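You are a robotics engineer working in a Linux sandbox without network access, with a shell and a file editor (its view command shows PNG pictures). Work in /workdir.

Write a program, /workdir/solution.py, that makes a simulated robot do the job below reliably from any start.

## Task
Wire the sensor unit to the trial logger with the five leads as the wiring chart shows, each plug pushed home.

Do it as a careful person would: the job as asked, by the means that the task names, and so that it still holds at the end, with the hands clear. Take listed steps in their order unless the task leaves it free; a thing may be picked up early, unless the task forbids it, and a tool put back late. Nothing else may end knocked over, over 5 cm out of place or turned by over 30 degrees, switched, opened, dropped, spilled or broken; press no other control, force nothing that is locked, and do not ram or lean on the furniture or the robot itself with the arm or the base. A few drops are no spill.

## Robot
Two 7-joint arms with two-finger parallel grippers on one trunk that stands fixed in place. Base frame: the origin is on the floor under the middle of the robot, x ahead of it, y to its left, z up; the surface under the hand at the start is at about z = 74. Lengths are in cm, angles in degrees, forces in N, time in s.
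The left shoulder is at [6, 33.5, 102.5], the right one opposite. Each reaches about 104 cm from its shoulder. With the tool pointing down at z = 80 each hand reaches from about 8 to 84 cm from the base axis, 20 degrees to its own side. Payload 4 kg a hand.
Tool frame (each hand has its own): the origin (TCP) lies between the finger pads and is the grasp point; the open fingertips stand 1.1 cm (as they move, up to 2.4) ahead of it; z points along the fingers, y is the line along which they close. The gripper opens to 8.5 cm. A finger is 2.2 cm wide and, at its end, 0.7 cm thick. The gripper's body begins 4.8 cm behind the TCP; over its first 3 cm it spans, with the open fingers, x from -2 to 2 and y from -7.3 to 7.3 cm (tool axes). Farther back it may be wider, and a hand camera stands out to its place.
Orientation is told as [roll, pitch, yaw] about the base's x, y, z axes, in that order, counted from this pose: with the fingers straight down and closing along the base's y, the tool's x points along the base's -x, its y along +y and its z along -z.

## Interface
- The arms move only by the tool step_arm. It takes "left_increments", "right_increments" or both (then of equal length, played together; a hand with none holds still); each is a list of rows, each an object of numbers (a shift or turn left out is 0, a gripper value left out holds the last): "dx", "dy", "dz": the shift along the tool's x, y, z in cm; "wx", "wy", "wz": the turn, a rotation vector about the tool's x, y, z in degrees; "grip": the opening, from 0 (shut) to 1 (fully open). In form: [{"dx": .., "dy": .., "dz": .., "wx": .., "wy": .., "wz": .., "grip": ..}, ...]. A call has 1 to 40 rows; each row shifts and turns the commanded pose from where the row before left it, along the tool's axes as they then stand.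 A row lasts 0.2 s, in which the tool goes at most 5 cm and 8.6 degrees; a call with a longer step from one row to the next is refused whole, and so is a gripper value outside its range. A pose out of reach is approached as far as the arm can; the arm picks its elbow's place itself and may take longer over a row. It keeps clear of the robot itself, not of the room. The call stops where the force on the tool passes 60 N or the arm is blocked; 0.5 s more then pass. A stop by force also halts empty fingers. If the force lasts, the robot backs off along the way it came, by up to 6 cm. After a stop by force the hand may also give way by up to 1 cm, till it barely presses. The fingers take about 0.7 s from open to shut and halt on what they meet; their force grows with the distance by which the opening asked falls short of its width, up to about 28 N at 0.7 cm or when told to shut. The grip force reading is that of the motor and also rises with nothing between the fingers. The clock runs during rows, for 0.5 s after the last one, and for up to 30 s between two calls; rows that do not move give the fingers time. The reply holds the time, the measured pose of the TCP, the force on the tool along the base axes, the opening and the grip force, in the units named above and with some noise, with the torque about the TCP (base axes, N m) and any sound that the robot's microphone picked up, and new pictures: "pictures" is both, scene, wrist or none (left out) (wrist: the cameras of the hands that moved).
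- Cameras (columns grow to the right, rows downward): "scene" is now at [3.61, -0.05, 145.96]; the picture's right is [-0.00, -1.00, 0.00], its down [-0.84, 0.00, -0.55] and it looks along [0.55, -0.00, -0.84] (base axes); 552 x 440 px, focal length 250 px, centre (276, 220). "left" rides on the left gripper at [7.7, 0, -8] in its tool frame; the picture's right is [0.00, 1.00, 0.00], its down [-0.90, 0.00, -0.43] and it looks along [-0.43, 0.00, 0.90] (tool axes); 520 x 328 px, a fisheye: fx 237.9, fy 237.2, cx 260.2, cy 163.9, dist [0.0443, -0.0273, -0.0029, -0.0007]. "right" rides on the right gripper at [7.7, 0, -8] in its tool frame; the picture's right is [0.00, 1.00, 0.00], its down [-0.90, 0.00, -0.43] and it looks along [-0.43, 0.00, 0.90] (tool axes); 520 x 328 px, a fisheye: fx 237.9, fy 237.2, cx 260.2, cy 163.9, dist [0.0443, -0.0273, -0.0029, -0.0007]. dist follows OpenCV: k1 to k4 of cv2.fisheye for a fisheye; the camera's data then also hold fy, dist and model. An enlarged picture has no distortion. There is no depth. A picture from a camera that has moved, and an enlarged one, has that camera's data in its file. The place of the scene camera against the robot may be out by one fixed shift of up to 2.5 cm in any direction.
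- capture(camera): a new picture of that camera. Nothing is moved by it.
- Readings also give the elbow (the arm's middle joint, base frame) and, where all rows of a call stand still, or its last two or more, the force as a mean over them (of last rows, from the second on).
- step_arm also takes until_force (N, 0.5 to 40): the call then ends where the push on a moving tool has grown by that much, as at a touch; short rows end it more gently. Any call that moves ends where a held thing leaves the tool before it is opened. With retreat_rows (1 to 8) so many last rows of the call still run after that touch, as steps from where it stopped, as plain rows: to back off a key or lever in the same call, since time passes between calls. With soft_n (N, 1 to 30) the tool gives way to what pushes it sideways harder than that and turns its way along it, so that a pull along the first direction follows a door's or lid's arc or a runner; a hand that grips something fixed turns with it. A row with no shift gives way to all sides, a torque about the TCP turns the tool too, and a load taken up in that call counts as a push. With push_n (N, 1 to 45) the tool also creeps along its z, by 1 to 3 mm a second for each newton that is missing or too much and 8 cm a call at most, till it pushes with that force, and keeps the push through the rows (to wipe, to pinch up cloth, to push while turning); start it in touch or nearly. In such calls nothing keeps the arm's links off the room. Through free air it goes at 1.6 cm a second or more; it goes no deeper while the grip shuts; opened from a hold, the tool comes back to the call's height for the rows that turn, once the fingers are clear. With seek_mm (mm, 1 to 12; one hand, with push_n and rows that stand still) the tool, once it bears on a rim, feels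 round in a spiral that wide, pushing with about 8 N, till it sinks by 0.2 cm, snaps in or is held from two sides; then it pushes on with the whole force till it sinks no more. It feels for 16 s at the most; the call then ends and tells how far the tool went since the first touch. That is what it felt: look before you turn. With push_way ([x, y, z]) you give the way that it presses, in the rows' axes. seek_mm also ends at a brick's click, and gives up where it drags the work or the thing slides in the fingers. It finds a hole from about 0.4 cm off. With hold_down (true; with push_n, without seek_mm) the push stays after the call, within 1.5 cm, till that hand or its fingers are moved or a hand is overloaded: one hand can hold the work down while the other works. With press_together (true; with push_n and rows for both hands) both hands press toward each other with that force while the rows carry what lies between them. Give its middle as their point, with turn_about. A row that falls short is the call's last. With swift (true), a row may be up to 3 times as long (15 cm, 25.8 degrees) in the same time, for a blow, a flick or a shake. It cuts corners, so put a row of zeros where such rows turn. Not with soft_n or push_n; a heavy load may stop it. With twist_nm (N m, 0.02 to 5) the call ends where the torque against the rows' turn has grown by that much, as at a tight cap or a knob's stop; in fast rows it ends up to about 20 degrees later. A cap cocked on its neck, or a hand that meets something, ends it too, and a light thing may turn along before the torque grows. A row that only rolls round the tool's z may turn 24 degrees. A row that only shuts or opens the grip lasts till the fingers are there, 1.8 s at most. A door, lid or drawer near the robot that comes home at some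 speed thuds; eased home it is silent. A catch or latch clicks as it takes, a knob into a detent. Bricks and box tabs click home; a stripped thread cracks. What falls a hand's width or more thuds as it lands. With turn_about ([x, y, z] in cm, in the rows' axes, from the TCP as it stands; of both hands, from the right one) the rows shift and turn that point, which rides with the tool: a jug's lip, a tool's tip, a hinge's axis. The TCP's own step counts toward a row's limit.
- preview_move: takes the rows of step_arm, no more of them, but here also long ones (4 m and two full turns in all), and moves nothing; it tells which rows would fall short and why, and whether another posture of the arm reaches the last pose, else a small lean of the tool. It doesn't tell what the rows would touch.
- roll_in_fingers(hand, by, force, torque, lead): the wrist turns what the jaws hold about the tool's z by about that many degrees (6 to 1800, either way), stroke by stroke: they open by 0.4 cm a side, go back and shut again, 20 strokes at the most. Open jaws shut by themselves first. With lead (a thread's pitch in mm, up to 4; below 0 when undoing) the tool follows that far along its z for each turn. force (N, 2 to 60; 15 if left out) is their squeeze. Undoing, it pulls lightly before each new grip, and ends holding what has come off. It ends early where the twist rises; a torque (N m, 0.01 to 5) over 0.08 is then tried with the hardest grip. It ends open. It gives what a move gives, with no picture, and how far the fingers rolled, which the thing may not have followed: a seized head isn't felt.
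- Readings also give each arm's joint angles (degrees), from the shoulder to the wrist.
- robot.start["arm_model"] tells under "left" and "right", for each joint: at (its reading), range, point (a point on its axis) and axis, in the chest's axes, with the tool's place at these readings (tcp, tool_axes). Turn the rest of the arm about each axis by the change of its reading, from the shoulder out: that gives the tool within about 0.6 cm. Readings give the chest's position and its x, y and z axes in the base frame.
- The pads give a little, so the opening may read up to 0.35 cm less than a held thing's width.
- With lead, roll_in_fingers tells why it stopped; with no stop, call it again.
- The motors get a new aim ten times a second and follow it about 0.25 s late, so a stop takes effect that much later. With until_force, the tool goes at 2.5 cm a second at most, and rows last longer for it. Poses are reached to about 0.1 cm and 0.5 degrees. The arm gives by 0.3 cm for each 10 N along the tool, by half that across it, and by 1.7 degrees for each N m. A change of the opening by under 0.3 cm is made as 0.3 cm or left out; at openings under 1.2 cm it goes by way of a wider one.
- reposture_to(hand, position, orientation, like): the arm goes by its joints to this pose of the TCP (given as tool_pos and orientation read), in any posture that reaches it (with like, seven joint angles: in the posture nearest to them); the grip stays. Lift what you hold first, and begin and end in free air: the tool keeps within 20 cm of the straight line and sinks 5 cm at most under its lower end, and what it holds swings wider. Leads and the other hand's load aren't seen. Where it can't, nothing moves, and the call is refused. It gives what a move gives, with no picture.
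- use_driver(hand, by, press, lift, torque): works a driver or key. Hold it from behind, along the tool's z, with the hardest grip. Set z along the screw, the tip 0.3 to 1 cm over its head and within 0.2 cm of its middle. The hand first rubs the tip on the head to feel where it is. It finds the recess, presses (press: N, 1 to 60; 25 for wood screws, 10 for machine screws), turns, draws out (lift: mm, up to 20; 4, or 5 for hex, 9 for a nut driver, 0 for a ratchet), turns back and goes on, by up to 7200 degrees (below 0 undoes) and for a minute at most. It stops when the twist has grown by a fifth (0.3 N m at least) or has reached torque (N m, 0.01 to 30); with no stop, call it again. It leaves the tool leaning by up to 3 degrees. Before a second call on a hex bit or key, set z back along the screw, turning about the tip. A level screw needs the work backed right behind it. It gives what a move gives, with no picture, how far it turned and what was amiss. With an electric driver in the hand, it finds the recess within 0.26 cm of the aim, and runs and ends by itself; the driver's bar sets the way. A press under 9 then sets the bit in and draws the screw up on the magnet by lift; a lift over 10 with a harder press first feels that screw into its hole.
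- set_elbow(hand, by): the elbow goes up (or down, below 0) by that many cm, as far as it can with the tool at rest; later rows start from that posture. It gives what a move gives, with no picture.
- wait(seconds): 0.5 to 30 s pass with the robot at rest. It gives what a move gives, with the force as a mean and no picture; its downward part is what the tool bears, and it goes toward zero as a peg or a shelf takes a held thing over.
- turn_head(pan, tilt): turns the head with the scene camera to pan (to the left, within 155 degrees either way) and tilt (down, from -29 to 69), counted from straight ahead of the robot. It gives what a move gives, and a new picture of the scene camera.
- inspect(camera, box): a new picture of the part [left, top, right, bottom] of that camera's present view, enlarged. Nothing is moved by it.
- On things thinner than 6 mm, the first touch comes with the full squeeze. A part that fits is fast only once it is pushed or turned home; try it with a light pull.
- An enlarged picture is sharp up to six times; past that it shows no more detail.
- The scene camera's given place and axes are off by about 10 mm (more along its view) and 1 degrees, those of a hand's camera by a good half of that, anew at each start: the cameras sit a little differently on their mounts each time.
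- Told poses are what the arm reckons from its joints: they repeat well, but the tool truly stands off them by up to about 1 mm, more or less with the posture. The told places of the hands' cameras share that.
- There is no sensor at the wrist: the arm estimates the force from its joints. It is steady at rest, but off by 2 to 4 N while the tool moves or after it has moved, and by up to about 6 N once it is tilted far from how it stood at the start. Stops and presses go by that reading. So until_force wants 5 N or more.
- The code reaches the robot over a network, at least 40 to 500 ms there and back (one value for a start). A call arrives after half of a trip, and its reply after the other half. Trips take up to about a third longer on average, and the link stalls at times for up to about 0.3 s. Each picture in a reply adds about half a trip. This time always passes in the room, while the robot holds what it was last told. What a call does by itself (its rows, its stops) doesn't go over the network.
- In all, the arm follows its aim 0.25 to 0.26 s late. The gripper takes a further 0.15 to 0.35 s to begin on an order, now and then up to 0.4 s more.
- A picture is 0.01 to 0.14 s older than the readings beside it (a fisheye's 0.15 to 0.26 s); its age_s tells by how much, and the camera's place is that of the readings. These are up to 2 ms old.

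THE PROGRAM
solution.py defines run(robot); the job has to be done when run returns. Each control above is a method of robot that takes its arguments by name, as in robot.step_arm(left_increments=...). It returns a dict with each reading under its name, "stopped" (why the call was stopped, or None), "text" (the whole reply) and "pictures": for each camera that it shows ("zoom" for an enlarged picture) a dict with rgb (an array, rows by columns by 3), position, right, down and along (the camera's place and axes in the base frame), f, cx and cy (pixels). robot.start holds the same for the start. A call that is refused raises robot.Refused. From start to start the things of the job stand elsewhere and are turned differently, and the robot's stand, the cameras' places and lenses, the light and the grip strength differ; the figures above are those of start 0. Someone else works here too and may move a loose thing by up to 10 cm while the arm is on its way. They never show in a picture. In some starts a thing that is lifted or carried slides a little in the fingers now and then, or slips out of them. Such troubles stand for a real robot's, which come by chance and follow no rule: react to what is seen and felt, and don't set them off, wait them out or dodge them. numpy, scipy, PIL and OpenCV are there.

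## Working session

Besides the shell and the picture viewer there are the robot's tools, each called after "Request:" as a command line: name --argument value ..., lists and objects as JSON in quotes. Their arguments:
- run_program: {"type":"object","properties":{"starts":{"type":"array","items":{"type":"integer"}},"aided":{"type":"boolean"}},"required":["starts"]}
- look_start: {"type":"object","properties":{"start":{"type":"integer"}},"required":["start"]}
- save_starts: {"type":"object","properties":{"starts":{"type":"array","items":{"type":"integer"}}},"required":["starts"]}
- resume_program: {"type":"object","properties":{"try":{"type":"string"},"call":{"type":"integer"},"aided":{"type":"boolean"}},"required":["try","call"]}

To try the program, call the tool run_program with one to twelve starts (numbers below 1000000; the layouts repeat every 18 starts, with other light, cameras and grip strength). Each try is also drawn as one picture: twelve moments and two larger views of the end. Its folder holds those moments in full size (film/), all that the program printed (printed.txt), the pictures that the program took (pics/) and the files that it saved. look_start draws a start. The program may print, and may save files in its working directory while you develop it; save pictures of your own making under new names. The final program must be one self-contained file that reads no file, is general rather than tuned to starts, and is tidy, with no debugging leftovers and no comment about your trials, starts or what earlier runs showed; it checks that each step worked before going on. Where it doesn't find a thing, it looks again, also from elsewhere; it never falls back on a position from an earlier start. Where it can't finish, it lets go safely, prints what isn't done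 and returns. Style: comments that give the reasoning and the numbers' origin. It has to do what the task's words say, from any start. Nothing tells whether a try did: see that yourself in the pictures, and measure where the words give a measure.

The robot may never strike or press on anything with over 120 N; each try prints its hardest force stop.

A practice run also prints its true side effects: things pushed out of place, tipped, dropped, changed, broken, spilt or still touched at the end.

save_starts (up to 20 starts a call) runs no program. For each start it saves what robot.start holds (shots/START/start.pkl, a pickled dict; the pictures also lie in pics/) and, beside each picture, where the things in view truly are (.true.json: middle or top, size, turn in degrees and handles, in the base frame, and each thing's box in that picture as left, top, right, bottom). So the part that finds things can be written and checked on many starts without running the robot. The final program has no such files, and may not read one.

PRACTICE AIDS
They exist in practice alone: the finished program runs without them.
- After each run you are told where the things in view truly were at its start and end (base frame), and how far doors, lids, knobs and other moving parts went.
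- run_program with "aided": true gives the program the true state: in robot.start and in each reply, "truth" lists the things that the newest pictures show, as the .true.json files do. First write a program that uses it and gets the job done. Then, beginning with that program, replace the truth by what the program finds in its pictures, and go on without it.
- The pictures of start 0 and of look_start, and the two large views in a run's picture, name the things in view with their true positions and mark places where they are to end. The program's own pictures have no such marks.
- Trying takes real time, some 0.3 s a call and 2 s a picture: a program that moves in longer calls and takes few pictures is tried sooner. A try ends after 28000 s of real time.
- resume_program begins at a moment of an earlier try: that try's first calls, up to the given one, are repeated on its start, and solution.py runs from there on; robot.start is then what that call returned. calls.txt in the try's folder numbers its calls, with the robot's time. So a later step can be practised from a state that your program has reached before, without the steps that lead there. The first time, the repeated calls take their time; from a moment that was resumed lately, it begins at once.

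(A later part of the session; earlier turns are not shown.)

View /workdir/v/a.png

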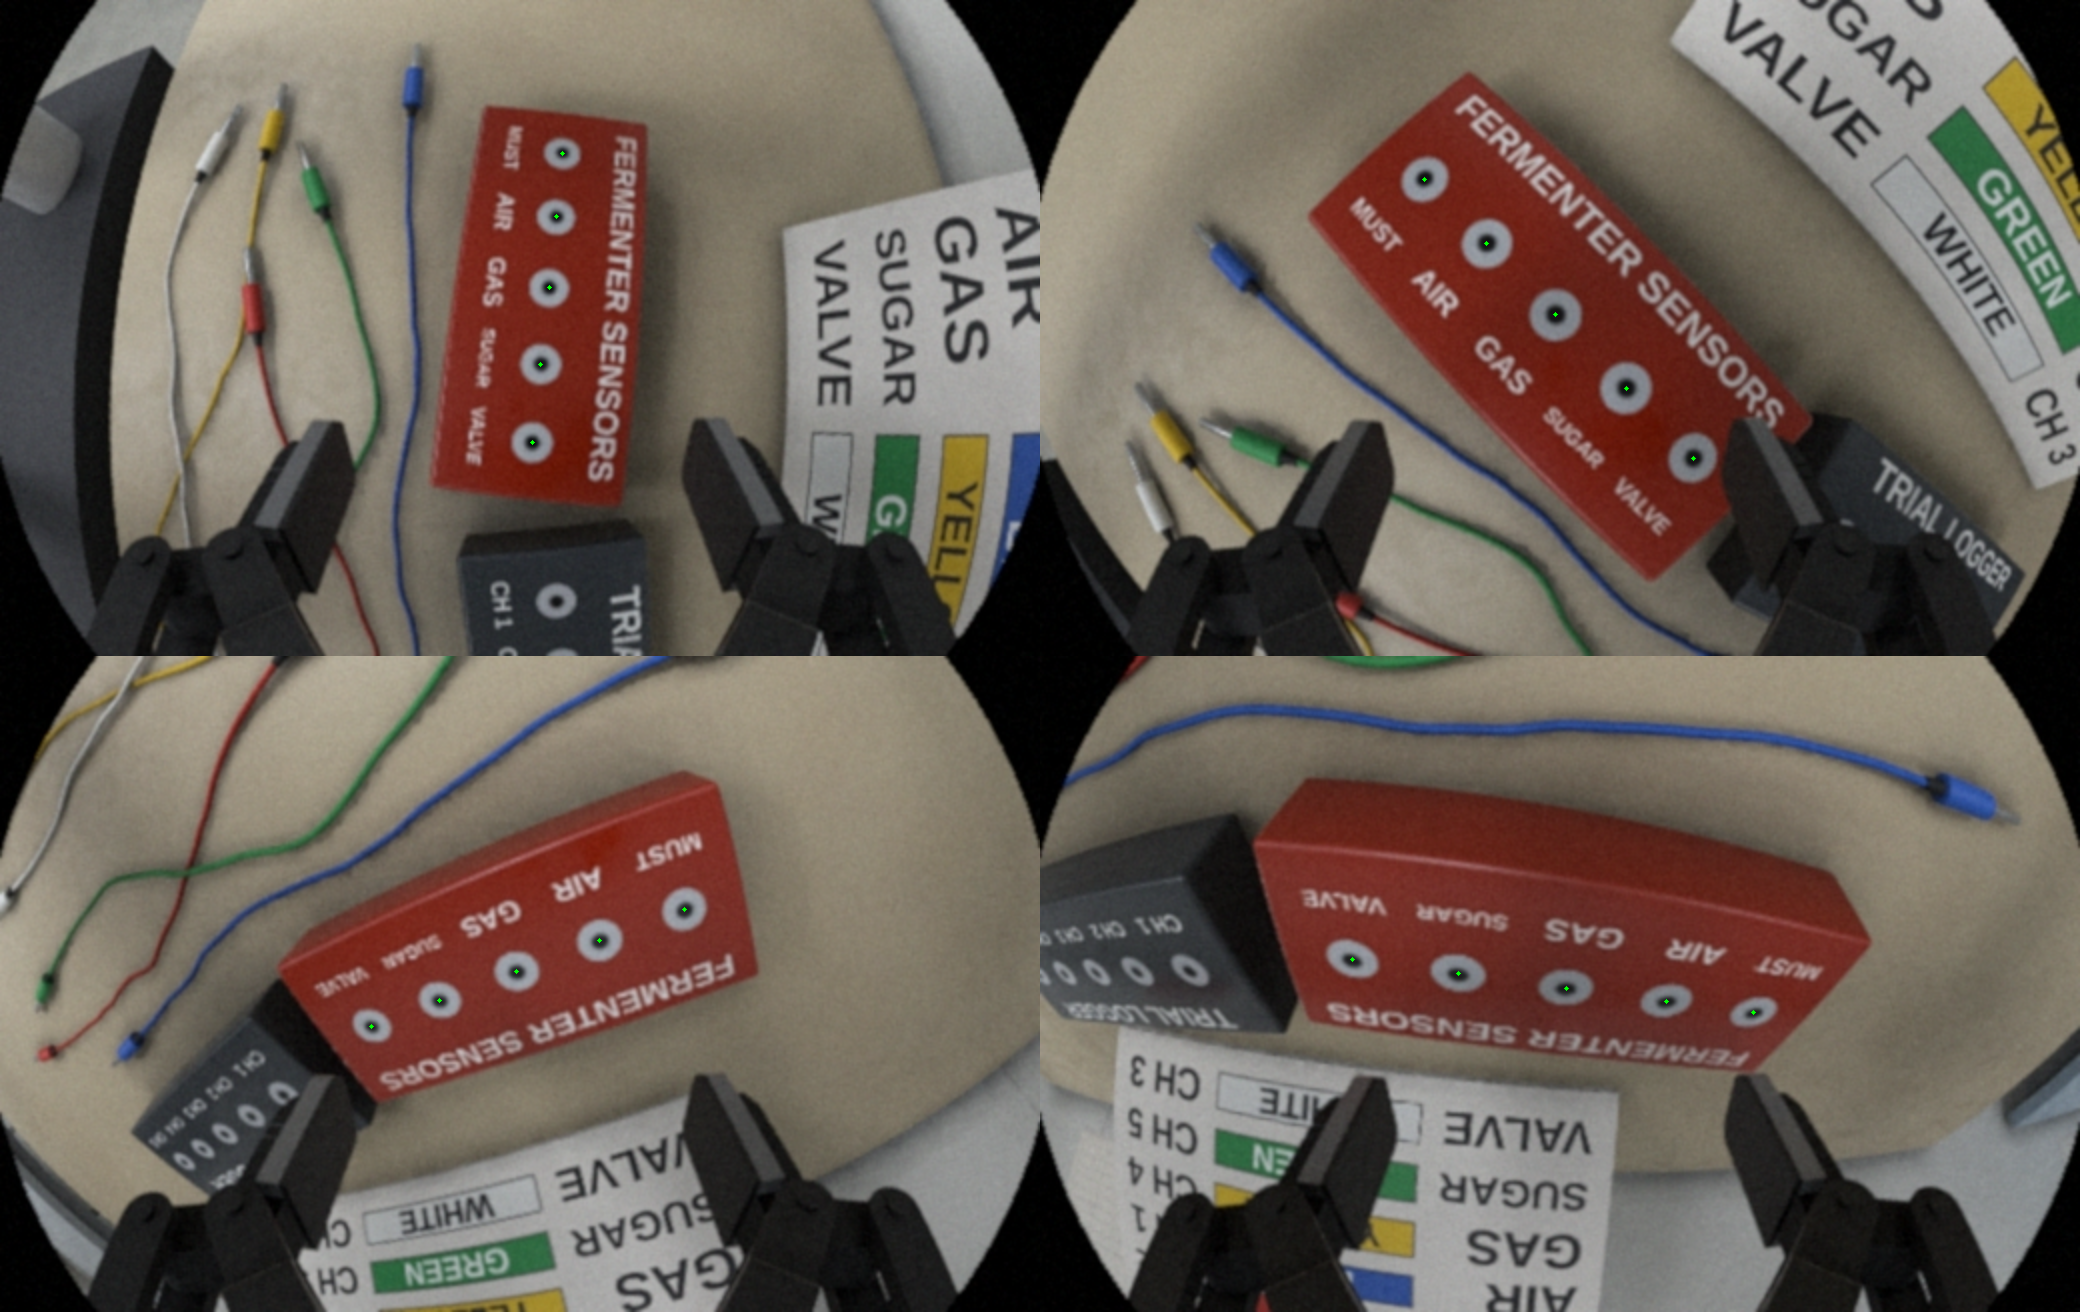

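```bash
cd /workdir; python3 t_cal2.py 032_start51311 | tail -16 | head -5; grep -A25 ">> calibrate_hand \[left" runs/031_start26111/log.txt | cut -c1-170 | head -22
```

```text
0 [-0.67  0.07 -0.09  0.44 -2.2   3.98  1.61  2.01  0.36  4.6   0.    0.
  0.  ] [55.17 18.24 79.17] -92.0 [1.3, 1.0, 1.2, 1.6, 2.1, 0.8, 1.1, 0.9, 0.3, 0.6, 1.5, 1.5, 1.5, 1.5, 1.5, 0.8, 0.2, 1.1, 1.7, 2.1]
1 [-0.62  0.16 -1.11 -1.51 -3.53  3.95  1.58  2.01  0.41  4.54  4.65  7.07
 -7.  ] [55.14 18.24 79.22] -92.1 [1.1, 1.1, 1.2, 1.4, 1.6, 0.7, 1.3, 1.0, 0.2, 0.7, 1.3, 1.5, 1.6, 1.6, 1.6, 0.7, 0.5, 1.1, 1.5, 2.2]
0 [-0.54  0.35 -0.84  0.39 -1.39  1.83  1.3   1.94  1.08  2.18  0.    0.
>> calibrate_hand [left 0]
   #13 repo t40.2 l [54.79,11.99,92.39] o35.1,-89.9 F[0.9,-0.1,-0.6] w8.51/0.1 q[32,53,-16,58,-143,-97,41] 
   #15 capture left pic4
  = solve_sightings [[-0.04,-0.05,-0.68,0.05,0.02,0.01] [<box [55.77, 17.96, 78.72] -97.7>] 0.06]
   #16 repo t45.5 l [52.6,15.29,86.86] o30.1,-139.8 F[2.0,-1.8,0.4] w8.51/0.1 q[17,39,-33,104,-117,-59,54] 
   #18 capture left pic5
  = solve_sightings [[-0.28,0.13,-0.78,0.31,0.02,0.01] [<box [55.53, 17.65, 78.72] -97.7>] 0.06]
   #19 repo t52.3 l [53.16,19.07,90.32] o-5.1,-30.2 F[-0.8,-2.1,0.3] w8.51/0.2 q[-17,41,-54,94,-142,-59,-17] 
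   #21 capture left pic6
  = solve_sightings [[-0.34,0.08,-0.85,0.35,-0.13,0.27] [<box [55.54, 17.68, 78.79] -97.5>] 0.08]
   #22 repo t59.7 l [52.02,17.37,86.24] o-25.1,4.8 F[-0.6,-1.8,-0.1] w8.51/0.0 q[-10,40,-54,117,-100,-46,-100] 
   #24 capture left pic7
  = solve_sightings [[-0.4,0.18,-0.94,0.12,-0.19,0.62] [<box [55.51, 17.68, 78.87] -97.1>] 0.14]
>> rest [left]
   #25 repo t70.2 l [42.01,53.95,102.0] o28.2,-64.8 F[0.8,-1.2,-0.1] w8.51/0.1 q[-44,27,-49,93,-135,-87,50] 
   #26 step t71.2 r [41.98,-54.01,102.0] o28.1,65.1 F[0.7,1.7,-2.5] w8.51/0.1 q[-44,27,-49,93,-136,-87,50] 
>> calibrate_hand [right 1]
   #27 repo t75.4 r [52.31,-3.27,86.89] o30.0,139.9 F[0.8,0.2,-2.6] w8.51/0.0 q[24,52,-47,86,-113,-78,50] 
   #29 capture right pic8
  = solve_sightings [[-0.01,0.03,-0.72,-0.04,-0.04,-0.02] [<box [56.34, -6.89, 78.72] -85.2>] 0.03]
   #30 repo t82.6 r [53.93,-8.27,90.38] o-5.2,30.1 F[1.1,0.8,-0.3] w8.51/0.0 q[-2,46,-54,84,-139,-64,-28] 
   #32 capture right pic9
```

```bash
cd /workdir; ls; cat build.sh; wc -l src/*.py; grep -n "def calibrate_hand" -A95 src/p7_bench.py
```

```text
after.py
build.sh
dev.py
e1.py
e2.py
e3.py
e4.py
e5.py
e_steps.py
ed.py
exp_base.py
feas.py
holdstat.py
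hooks.py
iktest.py
keep
kin.py
last.py
lib0.py
log.txt
mkhold.py
mkres.py
mont.py
pic.py
pics
probes.py
pushes.py
replay.py
res_.py
rises.py
rises2.py
runs
s.sh
seq.py
shots
show.sh
slides.py
solution.py
src
src_old1
src_old2
st1.py
st2.py
start0
summ.py
t_b.py
t_c2.py
t_c3.py
t_cal.py
t_cal2.py
t_chart.py
t_col.py
t_find.py
t_free.py
t_free2.py
t_gap.py
t_hold.py
t_plan.py
t_plan2.py
t_plan3.py
t_plug.py
t_post.py
t_post2.py
t_r.py
t_ring.py
t_tab.py
t_track.py
v
x_drop.py
#!/bin/bash
cd /workdir
cat src/p*.py > solution.py
[ "$1" = final ] || cat hooks.py "$@" >> solution.py
python3 -c "import ast;ast.parse(open('/workdir/solution.py').read())" && wc -l solution.py
   236 src/p1_base.py
   146 src/p2_box.py
   127 src/p3_plug.py
    84 src/p4_chart.py
   252 src/p5_arm.py
   118 src/p6_table.py
   344 src/p7_bench.py
   332 src/p8_hands.py
   280 src/p9_job.py
  1919 total
232:    def calibrate_hand(self, arm, which):
233-        """Looks at a box's rings from several sides. That gives both the box's pose and the true
234-        place of the hand's camera, which is told to only about 1 cm."""
235-        sightings = []
236-        guess = box = self.boxes[which]
237-        for turn, lean, distance in VIEWS:
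238-            if len(sightings) >= 19:               # four views are enough
239-                break
240-            pose = viewing_pose(box.middle, arm.side * turn, lean, distance)
241-            _, route = self.route_to(arm, [pose, pose])
242-            if not route or not self.fits(pose, 4.0, 1.5):
243-                continue
244-            arm.swing(route, pose)
245-            picture = arm.picture()
246-            # Until the camera's place is known, the box may seem nearer or farther than it is.
247-            seen, match = max((track_box([picture], box.moved(box.middle + rise * UP, box.yaw), 7, 4.5)
248-                               for rise in np.arange(-2, 2.1, 0.5)), key=lambda result: result[1])
249-            new = [(picture, 0, index, pixel) for index, pixel in sight_rings(picture, seen)]
250-            if match > 0.4 and len(new) >= 3:
251-                sightings += new
252-                arm.mount, (box,), miss = solve_sightings(
253-                    sightings, [guess], np.zeros(6), [0.6, 0.6, 0.9, 0.6, 0.6, 0.6], [3, 3, 0.2, 3])
254-                if miss > 0.6:
255-                    raise Trouble("a box moved while it was measured")
256-        if len(sightings) < 13:
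257-            raise Trouble(f"the {arm.hand} hand saw too little of the sockets")
258-        self.boxes[which] = box
259-
260-    def calibrate_head(self):
261-        """Sets the head camera's place by the measured rings; returns the labels' shapes."""
262-        pictures = [self.head.enlarge(box.corners(2)) for box in self.boxes]
263-        sightings = [(picture, which, index, pixel) for which, picture in enumerate(pictures)
264-                     for index, pixel in sight_rings(picture, track_box([picture], self.boxes[which], 7, 4.5)[0])]
265-        if len(sightings) < 7:
266-            raise Trouble("the head saw too little of the sockets")
267-        mount, boxes, miss = solve_sightings(
268-            sightings, self.boxes, np.zeros(6), [1.5, 1.5, 2, 1, 1, 1], [0.08, 0.08, 0.08, 0.2])
269-        if miss > 1 or max(np.linalg.norm(new.middle - old.middle) for new, old in zip(boxes, self.boxes)) > 0.5:
270-            raise Trouble("a box moved while it was measured")
271-        self.head.mount = mount
272-        for picture, box in zip(pictures, self.boxes):
273-            box.learn_print([picture.remounted(mount)])
274-        return [read_labels([picture.remounted(mount)], box) for picture, box in zip(pictures, self.boxes)]
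275-
276-    def study_chart(self, labels):
277-        wide = self.head.enlarge(self.middle + corners_of((5, 30), (-40, 40), (0, 30)))
278-        swatches = np.array(list(find_swatches(wide, self.table.colour, self.boxes).values()))
279-        # The words reach 0.8 swatch widths to the sides, and the white row may lie above or below.
280-        low, high = swatches.min((0, 1)), swatches.max((0, 1))
281-        margin = (high - low) * [0.9, 0.4]
282-        close = self.head.enlarge(wide.position + wide.rays(np.array([low - margin, high + margin])) * 100)
283-        self.chart = read_chart(close, find_swatches(close, self.table.colour, self.boxes), labels)
284-
285-    def survey(self, pan, tilt):
286-        self.head, self.boxes = Head(self.robot, pan, tilt), []
287-        self.find_boxes()
288-        for which, arm in enumerate(self.arms):
289-            arm.grip(FULL_OPENING)
290-            self.calibrate_hand(arm, which)
291-            self.rest(arm)
292-        # A box may stand on a cord, so one height alone does not tell the table's.
293-        self.height = float(np.median([box.middle[2] - BOX_HEIGHT for box in self.boxes] + [TABLE_GUESS]))
294-        labels = self.calibrate_head()
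295-        self.look()
296-        self.study_chart(labels)
297-
298-    def table_from(self, pictures, plan):
299-        return Table(pictures, plan, self.boxes, [self.socket(*end) for end in self.plugged])
300-
301-    def table_plan(self):
302-        """From 14 cm behind the sockets to past the table's edge, some 40 cm before them."""
303-        return Plan([self.middle[0] - 15, self.middle[1], self.height + BARREL_RADIUS], -90, (56, 29), 0.125)
304-
305-    def look(self):
306-        """With both arms at rest: the boxes and the table anew, as anything may have been moved."""
307-        plan = self.table_plan()
308-        pictures = [self.head.enlarge(plan.middle + corners_of((-27, 29), (y - 18, y + 18), [0])) for y in (0, 34, -34)]
309-        for which, box in enumerate(self.boxes):
310-            seen, match = follow_box(pictures, box)
311-            if match > 0.35 and (level_distance(seen.middle, box.middle) > 0.6 or abs(seen.yaw - box.yaw) > 3):
312-                self.boxes[which] = seen
313-                self.pinned = {colour: True for colour in self.pinned if self.pinned[colour]}
314-        self.table = self.table_from(pictures, plan)
315-
316-    def look_closer(self):
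317-        """The hands look down from beside the boxes, which shows what these hide from the head."""
318-        for arm, box in zip(self.arms, self.boxes):
319-            poses = [viewing_pose(box.point(-14 * arm.side, -6), arm.side * turn, lean, 42)
320-                     for turn, lean in ((90, 20), (130, 10), (50, 25))]
321-            _, route, pose = min(((*self.route_to(arm, [pose, pose]), pose) for pose in poses), key=first)
322-            if route:
323-                arm.grip(FULL_OPENING)
324-                arm.swing(route, pose)
325-                table = self.table_from([arm.picture()], self.table_plan())
326-                self.glimpsed += [plug for colour in COLOURS for plug in table.plugs(colour)]
327-                self.rest(arm)
```

```bash
cd /workdir; cat src/p1_base.py src/p5_arm.py
```

```text
"""Wires the sensor unit to the trial logger with five leads, as the wiring chart shows.

1. The head finds the two boxes by their rows of sockets. Each hand then looks at one box from
   several sides, which fixes both the sockets and the cameras' true places: a socket takes a
   pin from only 0.2 cm off, while the cameras' places are told to about 1 cm.
2. The chart is read by matching its words with the labels on the boxes.
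3. Plug by plug: a hand takes it off the table, turns it upright, measures how it sits in the
   fingers, feels it into its socket, pushes it home and checks that by sound and by its height.
   A plug that lies awkwardly is first laid anew, and a cord under a box is first freed.
4. After every step, whether it worked or not, the arms clear the view and the head looks anew.
   What is done next follows from that picture. At the end all plugs are measured once more.

Lengths are in cm, angles in degrees and forces in N. Costs have no unit and only rank choices.
"""
import copy
import itertools
from collections import Counter, namedtuple
from contextlib import suppress

import cv2
import numpy as np
from scipy.optimize import least_squares, linear_sum_assignment
from scipy.sparse import csr_matrix
from scipy.sparse.csgraph import dijkstra
from scipy.spatial.transform import Rotation

# ---------------------------------------------------------------------------
# The parts' sizes in cm, measured in enlarged hand-camera pictures.
# ---------------------------------------------------------------------------
TABLE_GUESS = 74.0                       # from the robot's data sheet; refined from the sockets
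BOX_HALF_LENGTH, BOX_HALF_WIDTH, BOX_HEIGHT = 11.0, 5.0, 4.8
PITCH, RING_RADIUS, HOLE_RADIUS = 4.0, 1.02, 0.4
BARREL_RADIUS, BARREL_LENGTH = 0.7, 3.2
PIN_RADIUS, PIN_LENGTH, TIP_RADIUS = 0.3, 3.0, 0.15
SLEEVE_RADIUS, SLEEVE_LENGTH = 0.4, 1.0   # the black cone between barrel and cord
CORD_RADIUS, CORD_LENGTH = 0.18, 43.0
COLOURS = ("red", "blue", "yellow", "green", "white")

UP = np.array([0.0, 0.0, 1.0])
SIDE = {"left": 1, "right": -1}


class Trouble(Exception):
    """A step did not work; the caller looks again and tries anew."""


# ---------------------------------------------------------------------------
# Geometry
# ---------------------------------------------------------------------------
def unit(v):
    v = np.asarray(v, float)
    return v / np.maximum(np.linalg.norm(v, axis=-1, keepdims=True), 1e-9)


def wrap(degrees):
    return (degrees + 180.0) % 360.0 - 180.0


def heading(azimuth, elevation=0.0):
    """Unit vector(s) at that angle from the base's x axis and above the horizontal."""
    a, e = np.broadcast_arrays(np.radians(azimuth), np.radians(elevation))
    return np.stack([np.cos(a) * np.cos(e), np.sin(a) * np.cos(e), np.sin(e)], -1)


def azimuth_of(v):
    return float(np.degrees(np.arctan2(v[1], v[0])))


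def elevation_of(v):
    return float(np.degrees(np.arctan2(v[2], np.hypot(v[0], v[1]))))


def distance_to_segment(points, a, b):
    t = np.clip((points - a) @ (b - a) / max((b - a) @ (b - a), 1e-9), 0, 1)
    return np.linalg.norm(points - a - t[..., None] * (b - a), axis=-1)


# ---------------------------------------------------------------------------
# Pictures
# ---------------------------------------------------------------------------
class Picture:
    """A picture with its camera model. `mount` (3 shifts in cm, 3 turns in degrees, in the
    camera's own axes) corrects the told place of the camera."""

    def __init__(self, data, mount):
        self.rgb = np.asarray(data["rgb"], np.float32)
        self.focal = np.array([data["f"], data.get("fy", data["f"])])
        self.centre = np.array([data["cx"], data["cy"]]) - 0.5   # told from the pixels' corner
        self.fisheye = data.get("dist")
        self.told = np.asarray(data["position"], float), unit([data["right"], data["down"], data["along"]])
        self.position, self.axes = self.corrected(mount)

    def corrected(self, mount):
        position, axes = self.told
        return position + mount[:3] @ axes, Rotation.from_rotvec(mount[3:], degrees=True).as_matrix() @ axes

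    def remounted(self, mount):
        other = copy.copy(self)
        other.position, other.axes = self.corrected(mount)
        return other

    def project(self, points):
        c = (np.asarray(points) - self.position) @ self.axes.T
        if self.fisheye is None:
            return self.centre + self.focal * c[..., :2] / np.maximum(c[..., 2:], 1e-3)
        r = np.maximum(np.linalg.norm(c[..., :2], axis=-1, keepdims=True), 1e-9)
        t = np.minimum(np.arctan2(r, c[..., 2:]), 1.4)
        bent = t * (1 + sum(k * t ** (2 * i + 2) for i, k in enumerate(self.fisheye)))
        return self.centre + self.focal * c[..., :2] * bent / r

    def rays(self, pixels):
        """Directions through the pixels of an enlarged picture."""
        return unit((pixels - self.centre) / self.focal @ self.axes[:2] + self.axes[2])

    def inside(self, pixels, margin=1.0):
        size = np.array(self.rgb.shape[1::-1])
        return np.all((pixels >= margin) & (pixels <= size - 1 - margin), -1)

    def sample(self, pixels, image=None):
        """Colours at an array of pixels of shape (rows, columns, 2)."""
        return cv2.remap(self.rgb if image is None else image, pixels.astype(np.float32), None,
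                         cv2.INTER_LINEAR, borderMode=cv2.BORDER_REPLICATE)


class Plan:
    """A level grid at some height, on which pictures are redrawn true to scale. Its columns
    run along `yaw` and its rows a quarter turn to the right of that, as seen from above."""

    def __init__(self, middle, yaw, half_size, step):
        self.step, self.yaw = step, yaw
        self.directions = np.array([heading(yaw), heading(yaw - 90)])
        self.half = np.round(np.array(half_size) / step).astype(int)
        self.middle = np.array(middle, float)
        columns, rows = (np.arange(-n, n + 1) for n in self.half)
        self.points = self.place(np.stack(np.meshgrid(columns, rows), -1) + self.half)

    def place(self, cells):
        return self.middle + (np.asarray(cells) - self.half) * self.step @ self.directions

    def cell(self, points):
        return (np.asarray(points) - self.middle) @ self.directions.T / self.step + self.half

    def draw(self, pictures):
        """The colours on the grid, and where any of the pictures shows it."""
        rgb = np.zeros(self.points.shape, np.float32)
        seen = np.zeros(self.points.shape[:2], bool)
        for picture in pictures:
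            pixels = picture.project(self.points)
            new = picture.inside(pixels) & ~seen
            rgb[new] = picture.sample(pixels)[new]
            seen |= new
        return rgb, seen


def blur(image, sigma):
    return cv2.GaussianBlur(image, (0, 0), sigma)


def peak_offset(before, at, after):
    """Where the top of a parabola through three samples lies, from the middle one."""
    return np.clip(0.5 * (before - after) / np.minimum(before - 2 * at + after, -1e-9), -0.5, 0.5)


def evolve(merit, spread, members=240, generations=45):
    """The best parameters within about `spread` of zero, by differential evolution."""
    random = np.random.default_rng(0)
    flock = random.normal(size=(members, len(spread))) * spread * np.linspace(0, 1.3, members)[:, None] ** 0.5
    scores = merit(flock)
    for _ in range(generations):
        a, b, c = flock[random.integers(members, size=(3, members))]
        leaders = flock[np.argsort(-scores)[random.integers(members // 4, size=members)]]
        trials = np.where(random.random(flock.shape) < 0.6, (a + leaders) / 2 + 0.6 * (b - c), flock)
        new = merit(trials)
        flock[new > scores] = trials[new > scores]
        scores = np.maximum(scores, new)
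    return flock[scores.argmax()]


def edge_strength(picture, pixels, normals, reach, paler):
    """How sharply the colour changes along each normal, up to `reach` pixels either way."""
    line = pixels[:, None] + np.arange(-reach - 1, reach + 2)[:, None] * normals[:, None]
    beside = (normals[:, ::-1] * [1, -1])[:, None]
    profile = sum(picture.sample(line + k * beside) for k in (-1.5, -0.5, 0.5, 1.5)) / 4   # quiets the grain
    change = (profile[:, :-2] - profile[:, 2:]) / np.sqrt(profile[:, 1:-1].mean(2, keepdims=True) + 20)
    strength = np.maximum(change[..., 1:].mean(2) * 1.7, 0) if paler else np.linalg.norm(change, axis=2)
    return cv2.GaussianBlur(strength.astype(np.float32), (5, 1), 0.9) * picture.inside(line[:, 1:-1])


def fit_outline(pictures, outline, spread, paler=False):
    """Fits a model's outline to the edges in the pictures.

    outline(parameters, eye) gives points on the outline and its direction at each; `paler`
    says that its left side is the paler one. The parameters lie within about `spread` of zero.
    Returns them and, for each picture, which of the outline's points lie on an edge.
    """
    spread = np.asarray(spread, float)
    x = np.zeros(len(spread))                      # in units of the spread
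    for width in (1.0, 0.4, 0.12):
        views, slopes = [], []
        for picture in pictures:
            points, directions = outline(x * spread, picture.position)
            pixels = picture.project(points)
            normals = unit(picture.project(points + 0.01 * directions) - pixels)[:, ::-1] * [-1, 1]
            views.append((picture, pixels, normals))
            # How far each point moves across its edge as each parameter changes.
            moved = [picture.project(outline((x + d) * spread, picture.position)[0]) for d in 1e-3 * np.eye(len(x))]
            slopes.append(np.stack([((m - pixels) * normals).sum(1) / 1e-3 for m in moved], 1))
        slope = np.vstack(slopes)
        reach = int(np.clip(2.5 * width * np.linalg.norm(slope, axis=1).max(), 6, 90))
        strength = np.vstack([edge_strength(*view, reach, paler) for view in views])
        rows = np.arange(len(strength))
        # Strong edges count little more than weak ones, or print behind would outweigh the outline.
        edges = np.zeros_like(strength)
        inner = strength[:, 1:-1]
        edges[:, 1:-1] = np.tanh(inner / 2) * ((inner >= strength[:, :-2]) & (inner > strength[:, 2:]) & (inner > 0.4))
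        tolerance = max(1.2, reach / 22)
        offsets = np.arange(2 * reach + 1)
        nearness = np.exp(-0.5 * ((offsets[:, None] - offsets) / tolerance) ** 2)
        merit = (edges[:, :, None] * nearness).max(1)

        def score(steps):
            at = np.clip(np.round(steps @ slope.T).astype(int) + reach, 0, 2 * reach)
            return merit[rows, at].sum(1) - 0.5 * ((x + steps) ** 2).sum(1)

        step = evolve(score, np.full(len(x), width))
        # Polish: least squares on the nearest edges, with those that do not fit weighted down.
        for tolerance in (2.5, 2.0, 1.5, 1.5):
            expected = slope @ step + reach
            nearest = (np.exp(-0.5 * ((offsets - expected[:, None]) / tolerance) ** 2) * edges).argmax(1)
            nearest = np.clip(nearest, 1, 2 * reach - 1)
            error = nearest + peak_offset(*(strength[rows, nearest + k] for k in (-1, 0, 1))) - expected
            weight = edges[rows, nearest] * np.maximum(0, 1 - (error / (2 * tolerance)) ** 2) ** 2
            normal = slope.T @ (slope * weight[:, None]) + np.eye(len(x))
            step = step + np.linalg.solve(normal, slope.T @ (weight * error) - x - step)
        x = x + step
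    return x * spread, (weight > 0.1).reshape(len(pictures), -1)


# ---------------------------------------------------------------------------
# The arms. A pose is [x, y, z, turn, lean]: `turn` is the azimuth of the camera's side of the
# hand, and `lean` tilts the fingers from straight down toward that side. They always close level.
# ---------------------------------------------------------------------------
FULL_OPENING = 8.5
FINGER_END, FINGER_HALF_WIDTH = 2.35, 1.1          # tool z and x of the nearly shut fingers' corners
CAMERA, CAMERA_AXIS = np.array([7.7, 0.0, -8.0]), np.array([-0.43, 0.0, 0.90])
# Beside the table and out of the head's view. With the elbow outward and the wrist bent this way,
# the joints are mid-range at both the table and the sockets. The two arms' angles are the same.
REST_POSE, REST_JOINTS = np.array([42.0, 54.0, 102.0, 115.0, 28.0]), np.array([-46, 28, -50, 93, -135, -86, 48])


def tool_axes(turn, lean):
    x, z = heading(turn, lean), heading(turn, lean - 90)
    return np.stack([x, np.cross(z, x), z], 1)


def pose_with(tool_point, place, turn, lean):
    """The pose that brings a point of the tool frame to a place."""
    return np.r_[place - tool_axes(turn, lean) @ tool_point, turn, lean]


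def shifted(pose, shift):
    return pose + np.r_[shift, 0, 0]


def viewing_pose(place, turn, lean, distance):
    return pose_with(CAMERA + distance * CAMERA_AXIS, place, turn, lean)


def hand_shape(opening, fine=True):
    """Points on the hand in the tool frame. Pads, linkage, body, wrist and camera are taken as
    tapering blocks: middle x, half x, z and half y at one end, z and half y at the other."""
    w = opening / 2
    blocks = ((0, 1.1, FINGER_END, w + 0.7, 1.2, w + 0.7), (0, 1.1, 1.2, w + 1.8, -1.7, w + 3.0),
              (0, 1.3, -1.7, w + 3.0, -6.4, 6.4 + w / 4), (0, 2.0, -4.8, 4.0, -8.0, 6.0),
              (0, 4.0, -8.0, 4.0, -14.0, 4.0), (8.3, 1.4, -7.8, 1.4, -10.6, 1.4),
              (4.0, 3.5, -13.0, 4.5, -18.0, 4.5), (0, 5.5, -20.0, 5.5, -36.0, 5.5))
    grid = ((-1, 0, 1), np.linspace(-1, 1, 5), np.linspace(0, 1, 4)) if fine else ((-1, 1), (-1, 1), (0, 1))
    u, v, t = np.array(list(itertools.product(*grid))).T
    return np.vstack([np.c_[x + half_x * u, v * (y0 + t * (y1 - y0)), z0 + t * (z1 - z0)]
                      for x, half_x, z0, y0, z1, y1 in blocks])


def hand_at(pose, opening):
    return pose[:3] + hand_shape(opening) @ tool_axes(*pose[3:]).T


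def between(start, goal, stride, swing):
    """Poses from after `start` to `goal`, at most `stride` cm and `swing` degrees apart."""
    change = goal - start
    count = max(np.linalg.norm(change[:3]) / stride, np.linalg.norm(change[3:]) / swing, 1)
    return np.linspace(start, goal, int(np.ceil(count)) + 1)[1:]


class Linkage:
    """The arm's kinematics, for many postures (rows of seven joint angles) at once. The robot
    picks its own elbow along rows and can run into a joint's end on long ways, so postures are
    chosen here, and long ways are gone by the joints."""

    def __init__(self, model, chest):
        self.zero, self.limits = np.array(model["at"]), np.array(model["range"])
        self.points, self.axes = np.array(model["point"]) + chest, unit(model["axis"])
        self.tcp, self.tool = np.array(model["tcp"]) + chest, np.array(model["tool_axes"]).T

    def forward(self, postures):
        """The tool's place and axes, and the joints' places and axes."""
        turn, shift = np.tile(np.eye(3), (len(postures), 1, 1)), np.zeros((len(postures), 3))
        points, axes = [], []
        for point, axis, angles in zip(self.points, self.axes, np.radians(postures - self.zero).T):
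            points.append(turn @ point + shift)
            axes.append(turn @ axis)
            turn = turn @ Rotation.from_rotvec(angles[:, None] * axis).as_matrix()
            shift = points[-1] - turn @ point
        return turn @ self.tcp + shift, turn @ self.tool, np.stack(points, 1), np.stack(axes, 1)

    def solve(self, postures, pose, rounds):
        """The nearest postures with the tool at a pose, and which of them got there."""
        goal = tool_axes(*pose[3:])
        for _ in range(rounds):
            tcp, tool, points, axes = self.forward(postures)
            # 30 cm, the hand's length, count as much as one radian.
            error = np.c_[(pose[:3] - tcp) / 30, Rotation.from_matrix(goal @ tool.transpose(0, 2, 1)).as_rotvec()]
            slopes = np.concatenate([np.cross(axes, tcp[:, None] - points) / 30, axes], 2)
            step = slopes @ np.linalg.solve(slopes.transpose(0, 2, 1) @ slopes + 1e-3 * np.eye(6), error[..., None])
            postures = postures + np.degrees(step[..., 0] / np.maximum(np.abs(step).max(1) / 0.6, 1))
        return postures, np.abs(error).max(1) < 0.01

    def strain(self, postures):
        """A cost for being near a joint's end, a stretched wrist or shoulder (where small moves
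        of the tool swing the whole arm), the head, or the cords on the table."""
        room = np.minimum(postures - self.limits[:, 0], self.limits[:, 1] - postures)
        room[:, 3] = np.minimum(room[:, 3] - 8, 2.5 * (self.limits[3, 1] - postures[:, 3]))
        elbow = self.forward(postures)[2][:, 3]
        room = np.c_[room, 2 * (np.hypot(elbow[:, 0], elbow[:, 1]) - 25), elbow[:, 2] - 95].min(1)
        stretch = np.maximum(0, 25 - np.abs(postures[:, [1, 5]])).sum(1)
        flipped = postures[:, 1] < 0
        return np.where(room < 4, np.inf, np.maximum(0, 30 - room) ** 2 / 10 + stretch + 30 * flipped)

    def postures(self, way):
        """Postures at the first pose from which rows can lead through the others, with their cost."""
        seeds = np.random.default_rng(0).uniform([-120, 5, -120, 30, -180, -110, -180],
                                                 [120, 100, 120, 140, 180, 110, 180], (160, 7))
        starts, there = self.solve(seeds, way[0], 22)
        starts = wrap(starts)[there & np.isfinite(self.strain(wrap(starts)))]
        if len(starts) == 0:
            return starts, np.zeros(0)
        postures, cost = starts, self.strain(starts)
        for pose in np.vstack([between(a, b, 5, 8) for a, b in itertools.pairwise(way)]):
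            postures, there = self.solve(postures, pose, 4)
            cost = np.where(there, np.maximum(cost, self.strain(postures)), np.inf)
        kept = []
        for k in np.argsort(cost)[:np.isfinite(cost).sum()]:
            if all(np.abs(starts[k] - starts[other]).max() > 15 for other in kept):
                kept.append(k)
        return starts[kept], cost[kept]


class Arm:
    def __init__(self, robot, hand):
        self.robot, self.hand, self.side = robot, hand, SIDE[hand]
        self.rest_pose = REST_POSE * [1, self.side, 1, self.side, 1]
        self.linkage = Linkage(robot.start["arm_model"][hand], robot.start["chest position"])
        self.mount = np.zeros(6)
        self.reply = robot.start

    def read(self, name):
        return np.array(self.reply[f"{self.hand}_{name}"])

    @property
    def posture(self):
        return self.read("joint angles")

    @property
    def axes(self):
        return Rotation.from_euler("xyz", self.read("orientation"), degrees=True).as_matrix() * [-1, 1, -1]

    @property
    def pose(self):
        axes = self.axes
        lean = np.degrees(np.arctan2(axes[2, 0], -axes[2, 2]))
        return np.r_[self.read("tool_pos"), azimuth_of(axes[:, 1]) + 90, lean]

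    def in_room(self, plug):
        """A plug that is given in the tool frame, in the base frame."""
        return Plug(plug.colour, self.read("tool_pos") + self.axes @ plug.middle, self.axes @ plug.axis)

    def in_tool(self, plug):
        return Plug(plug.colour, (plug.middle - self.read("tool_pos")) @ self.axes, plug.axis @ self.axes)

    def play(self, rows, **options):
        self.reply = self.robot.step_arm(**{f"{self.hand}_increments": rows}, **options)

    def follow(self, frames, opening=None, **options):
        """Goes by rows through (place, axes) pairs; returns whether the arm was stopped on the way."""
        rows = []
        for (place, axes), (new_place, new_axes) in itertools.pairwise([(self.read("tool_pos"), self.axes), *frames]):
            step = np.r_[(new_place - place) @ axes, Rotation.from_matrix(axes.T @ new_axes).as_rotvec(degrees=True)]
            rows.append(dict(zip(("dx", "dy", "dz", "wx", "wy", "wz"), step.tolist())))
        if opening is not None:
            rows[0]["grip"] = opening / FULL_OPENING
        for done in range(0, len(rows), 40):       # a call takes 40 rows
            self.play(rows[done:done + 40], **options)
            if self.reply["stopped"]:
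                return True
        return False

    def move(self, *way, stride=4.0, **options):
        """Goes straight through the poses; returns whether the arm was stopped on the way."""
        poses = [self.pose]
        askew = Rotation.from_matrix(tool_axes(*poses[0][3:]).T @ self.axes).as_rotvec()
        for goal in way:
            turn = poses[-1][3] + wrap(goal[3] - poses[-1][3])
            poses += list(between(poses[-1], np.r_[goal[:3], turn, goal[4]], stride, 6.0))
        # A swing that was cut short leaves the fingers out of level; that is undone by 2 degrees a row.
        count = int(np.degrees(np.linalg.norm(askew)) / 2)
        level = [(poses[0][:3], tool_axes(*poses[0][3:]) @ Rotation.from_rotvec(askew * k / (count + 1)).as_matrix())
                 for k in range(count, 0, -1)]
        return self.follow(level + [(pose[:3], tool_axes(*pose[3:])) for pose in poses[1:]], **options)

    def is_at(self, pose):
        return np.linalg.norm(self.pose[:3] - pose[:3]) < 1.2 and np.abs(wrap(self.pose - pose)[3:]).max() < 4

    def go(self, *way, **options):
        """A move through free air, which has to arrive."""
        if self.move(*way, **options) or not self.is_at(way[-1]):
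            raise Trouble(f"the {self.hand} arm did not get where it was sent")

    def reposture(self, place, axes, posture):
        """Returns whether the robot found a way."""
        angles = Rotation.from_matrix(axes * [-1, 1, -1]).as_euler("xyz", degrees=True)
        with suppress(self.robot.Refused):
            self.reply = self.robot.reposture_to(hand=self.hand, position=place.tolist(),
                                                 orientation=angles.tolist(), like=posture.tolist())
            return True
        return False

    def swing(self, postures, pose):
        """A long move by the joints, through the postures to the pose. It goes in legs on which the
        tool keeps near a straight line, as the robot would otherwise make detours of its own. A
        leg that the robot refuses is halved, or else gone by rows."""
        for posture in postures:
            path = np.linspace(self.posture, posture, 13)
            places, axes, _, _ = self.linkage.forward(path)
            if posture is postures[-1]:
                places[-1], axes[-1] = pose[:3], tool_axes(*pose[3:])
            here = 0
            while here < 12:
                far = max(k for k in range(here + 1, 13)
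                          if distance_to_segment(places[here:k + 1], places[here], places[k]).max() < 12
                          and places[here:k + 1, 2].min() > places[[here, k], 2].min() - 3)
                for goal in sorted({far, (here + far + 1) // 2}, reverse=True):
                    if self.reposture(places[goal], axes[goal], path[goal]):
                        break
                else:
                    count = int(np.abs(path[goal] - self.posture).sum() / 3) + 2
                    self.follow(zip(*self.linkage.forward(np.linspace(self.posture, path[goal], count))[:2]))
                if self.reply["stopped"]:
                    raise Trouble(f"the {self.hand} arm was stopped on its way")
                here = goal
        if not self.is_at(pose):
            self.go(pose)

    def grip(self, opening):
        self.play([{"grip": opening / FULL_OPENING}])
        return float(self.read("width"))

    def picture(self, box=None):
        """A picture from the hand's camera, or an enlarged part. Its place is that of the latest
        readings while the picture is a quarter second older, so the arm first comes to rest."""
        self.play([{}])
        if box is None:
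            return Picture(self.robot.capture(camera=self.hand)["pictures"][self.hand], self.mount)
        return Picture(self.robot.inspect(camera=self.hand, box=box)["pictures"]["zoom"], self.mount)


class Head:
    def __init__(self, robot, pan, tilt):
        self.robot, self.mount = robot, np.zeros(6)
        self.whole = robot.turn_head(pan=pan, tilt=tilt)["pictures"]["scene"]

    def enlarge(self, points):
        """A new, enlarged picture that takes in all the points."""
        whole = Picture(self.whole, self.mount)
        pixels = whole.project(np.reshape(points, (-1, 3)))
        size = np.array(whole.rgb.shape[1::-1])
        half = size / 2 * np.clip((np.ptp(pixels, axis=0) / size).max(), 1 / 6, 1)
        middle = np.clip((pixels.min(0) + pixels.max(0)) / 2, half, size - half)
        box = [int(v) for v in np.r_[middle - half, middle + half]]
        return Picture(self.robot.inspect(camera="scene", box=box)["pictures"]["zoom"], self.mount)
```

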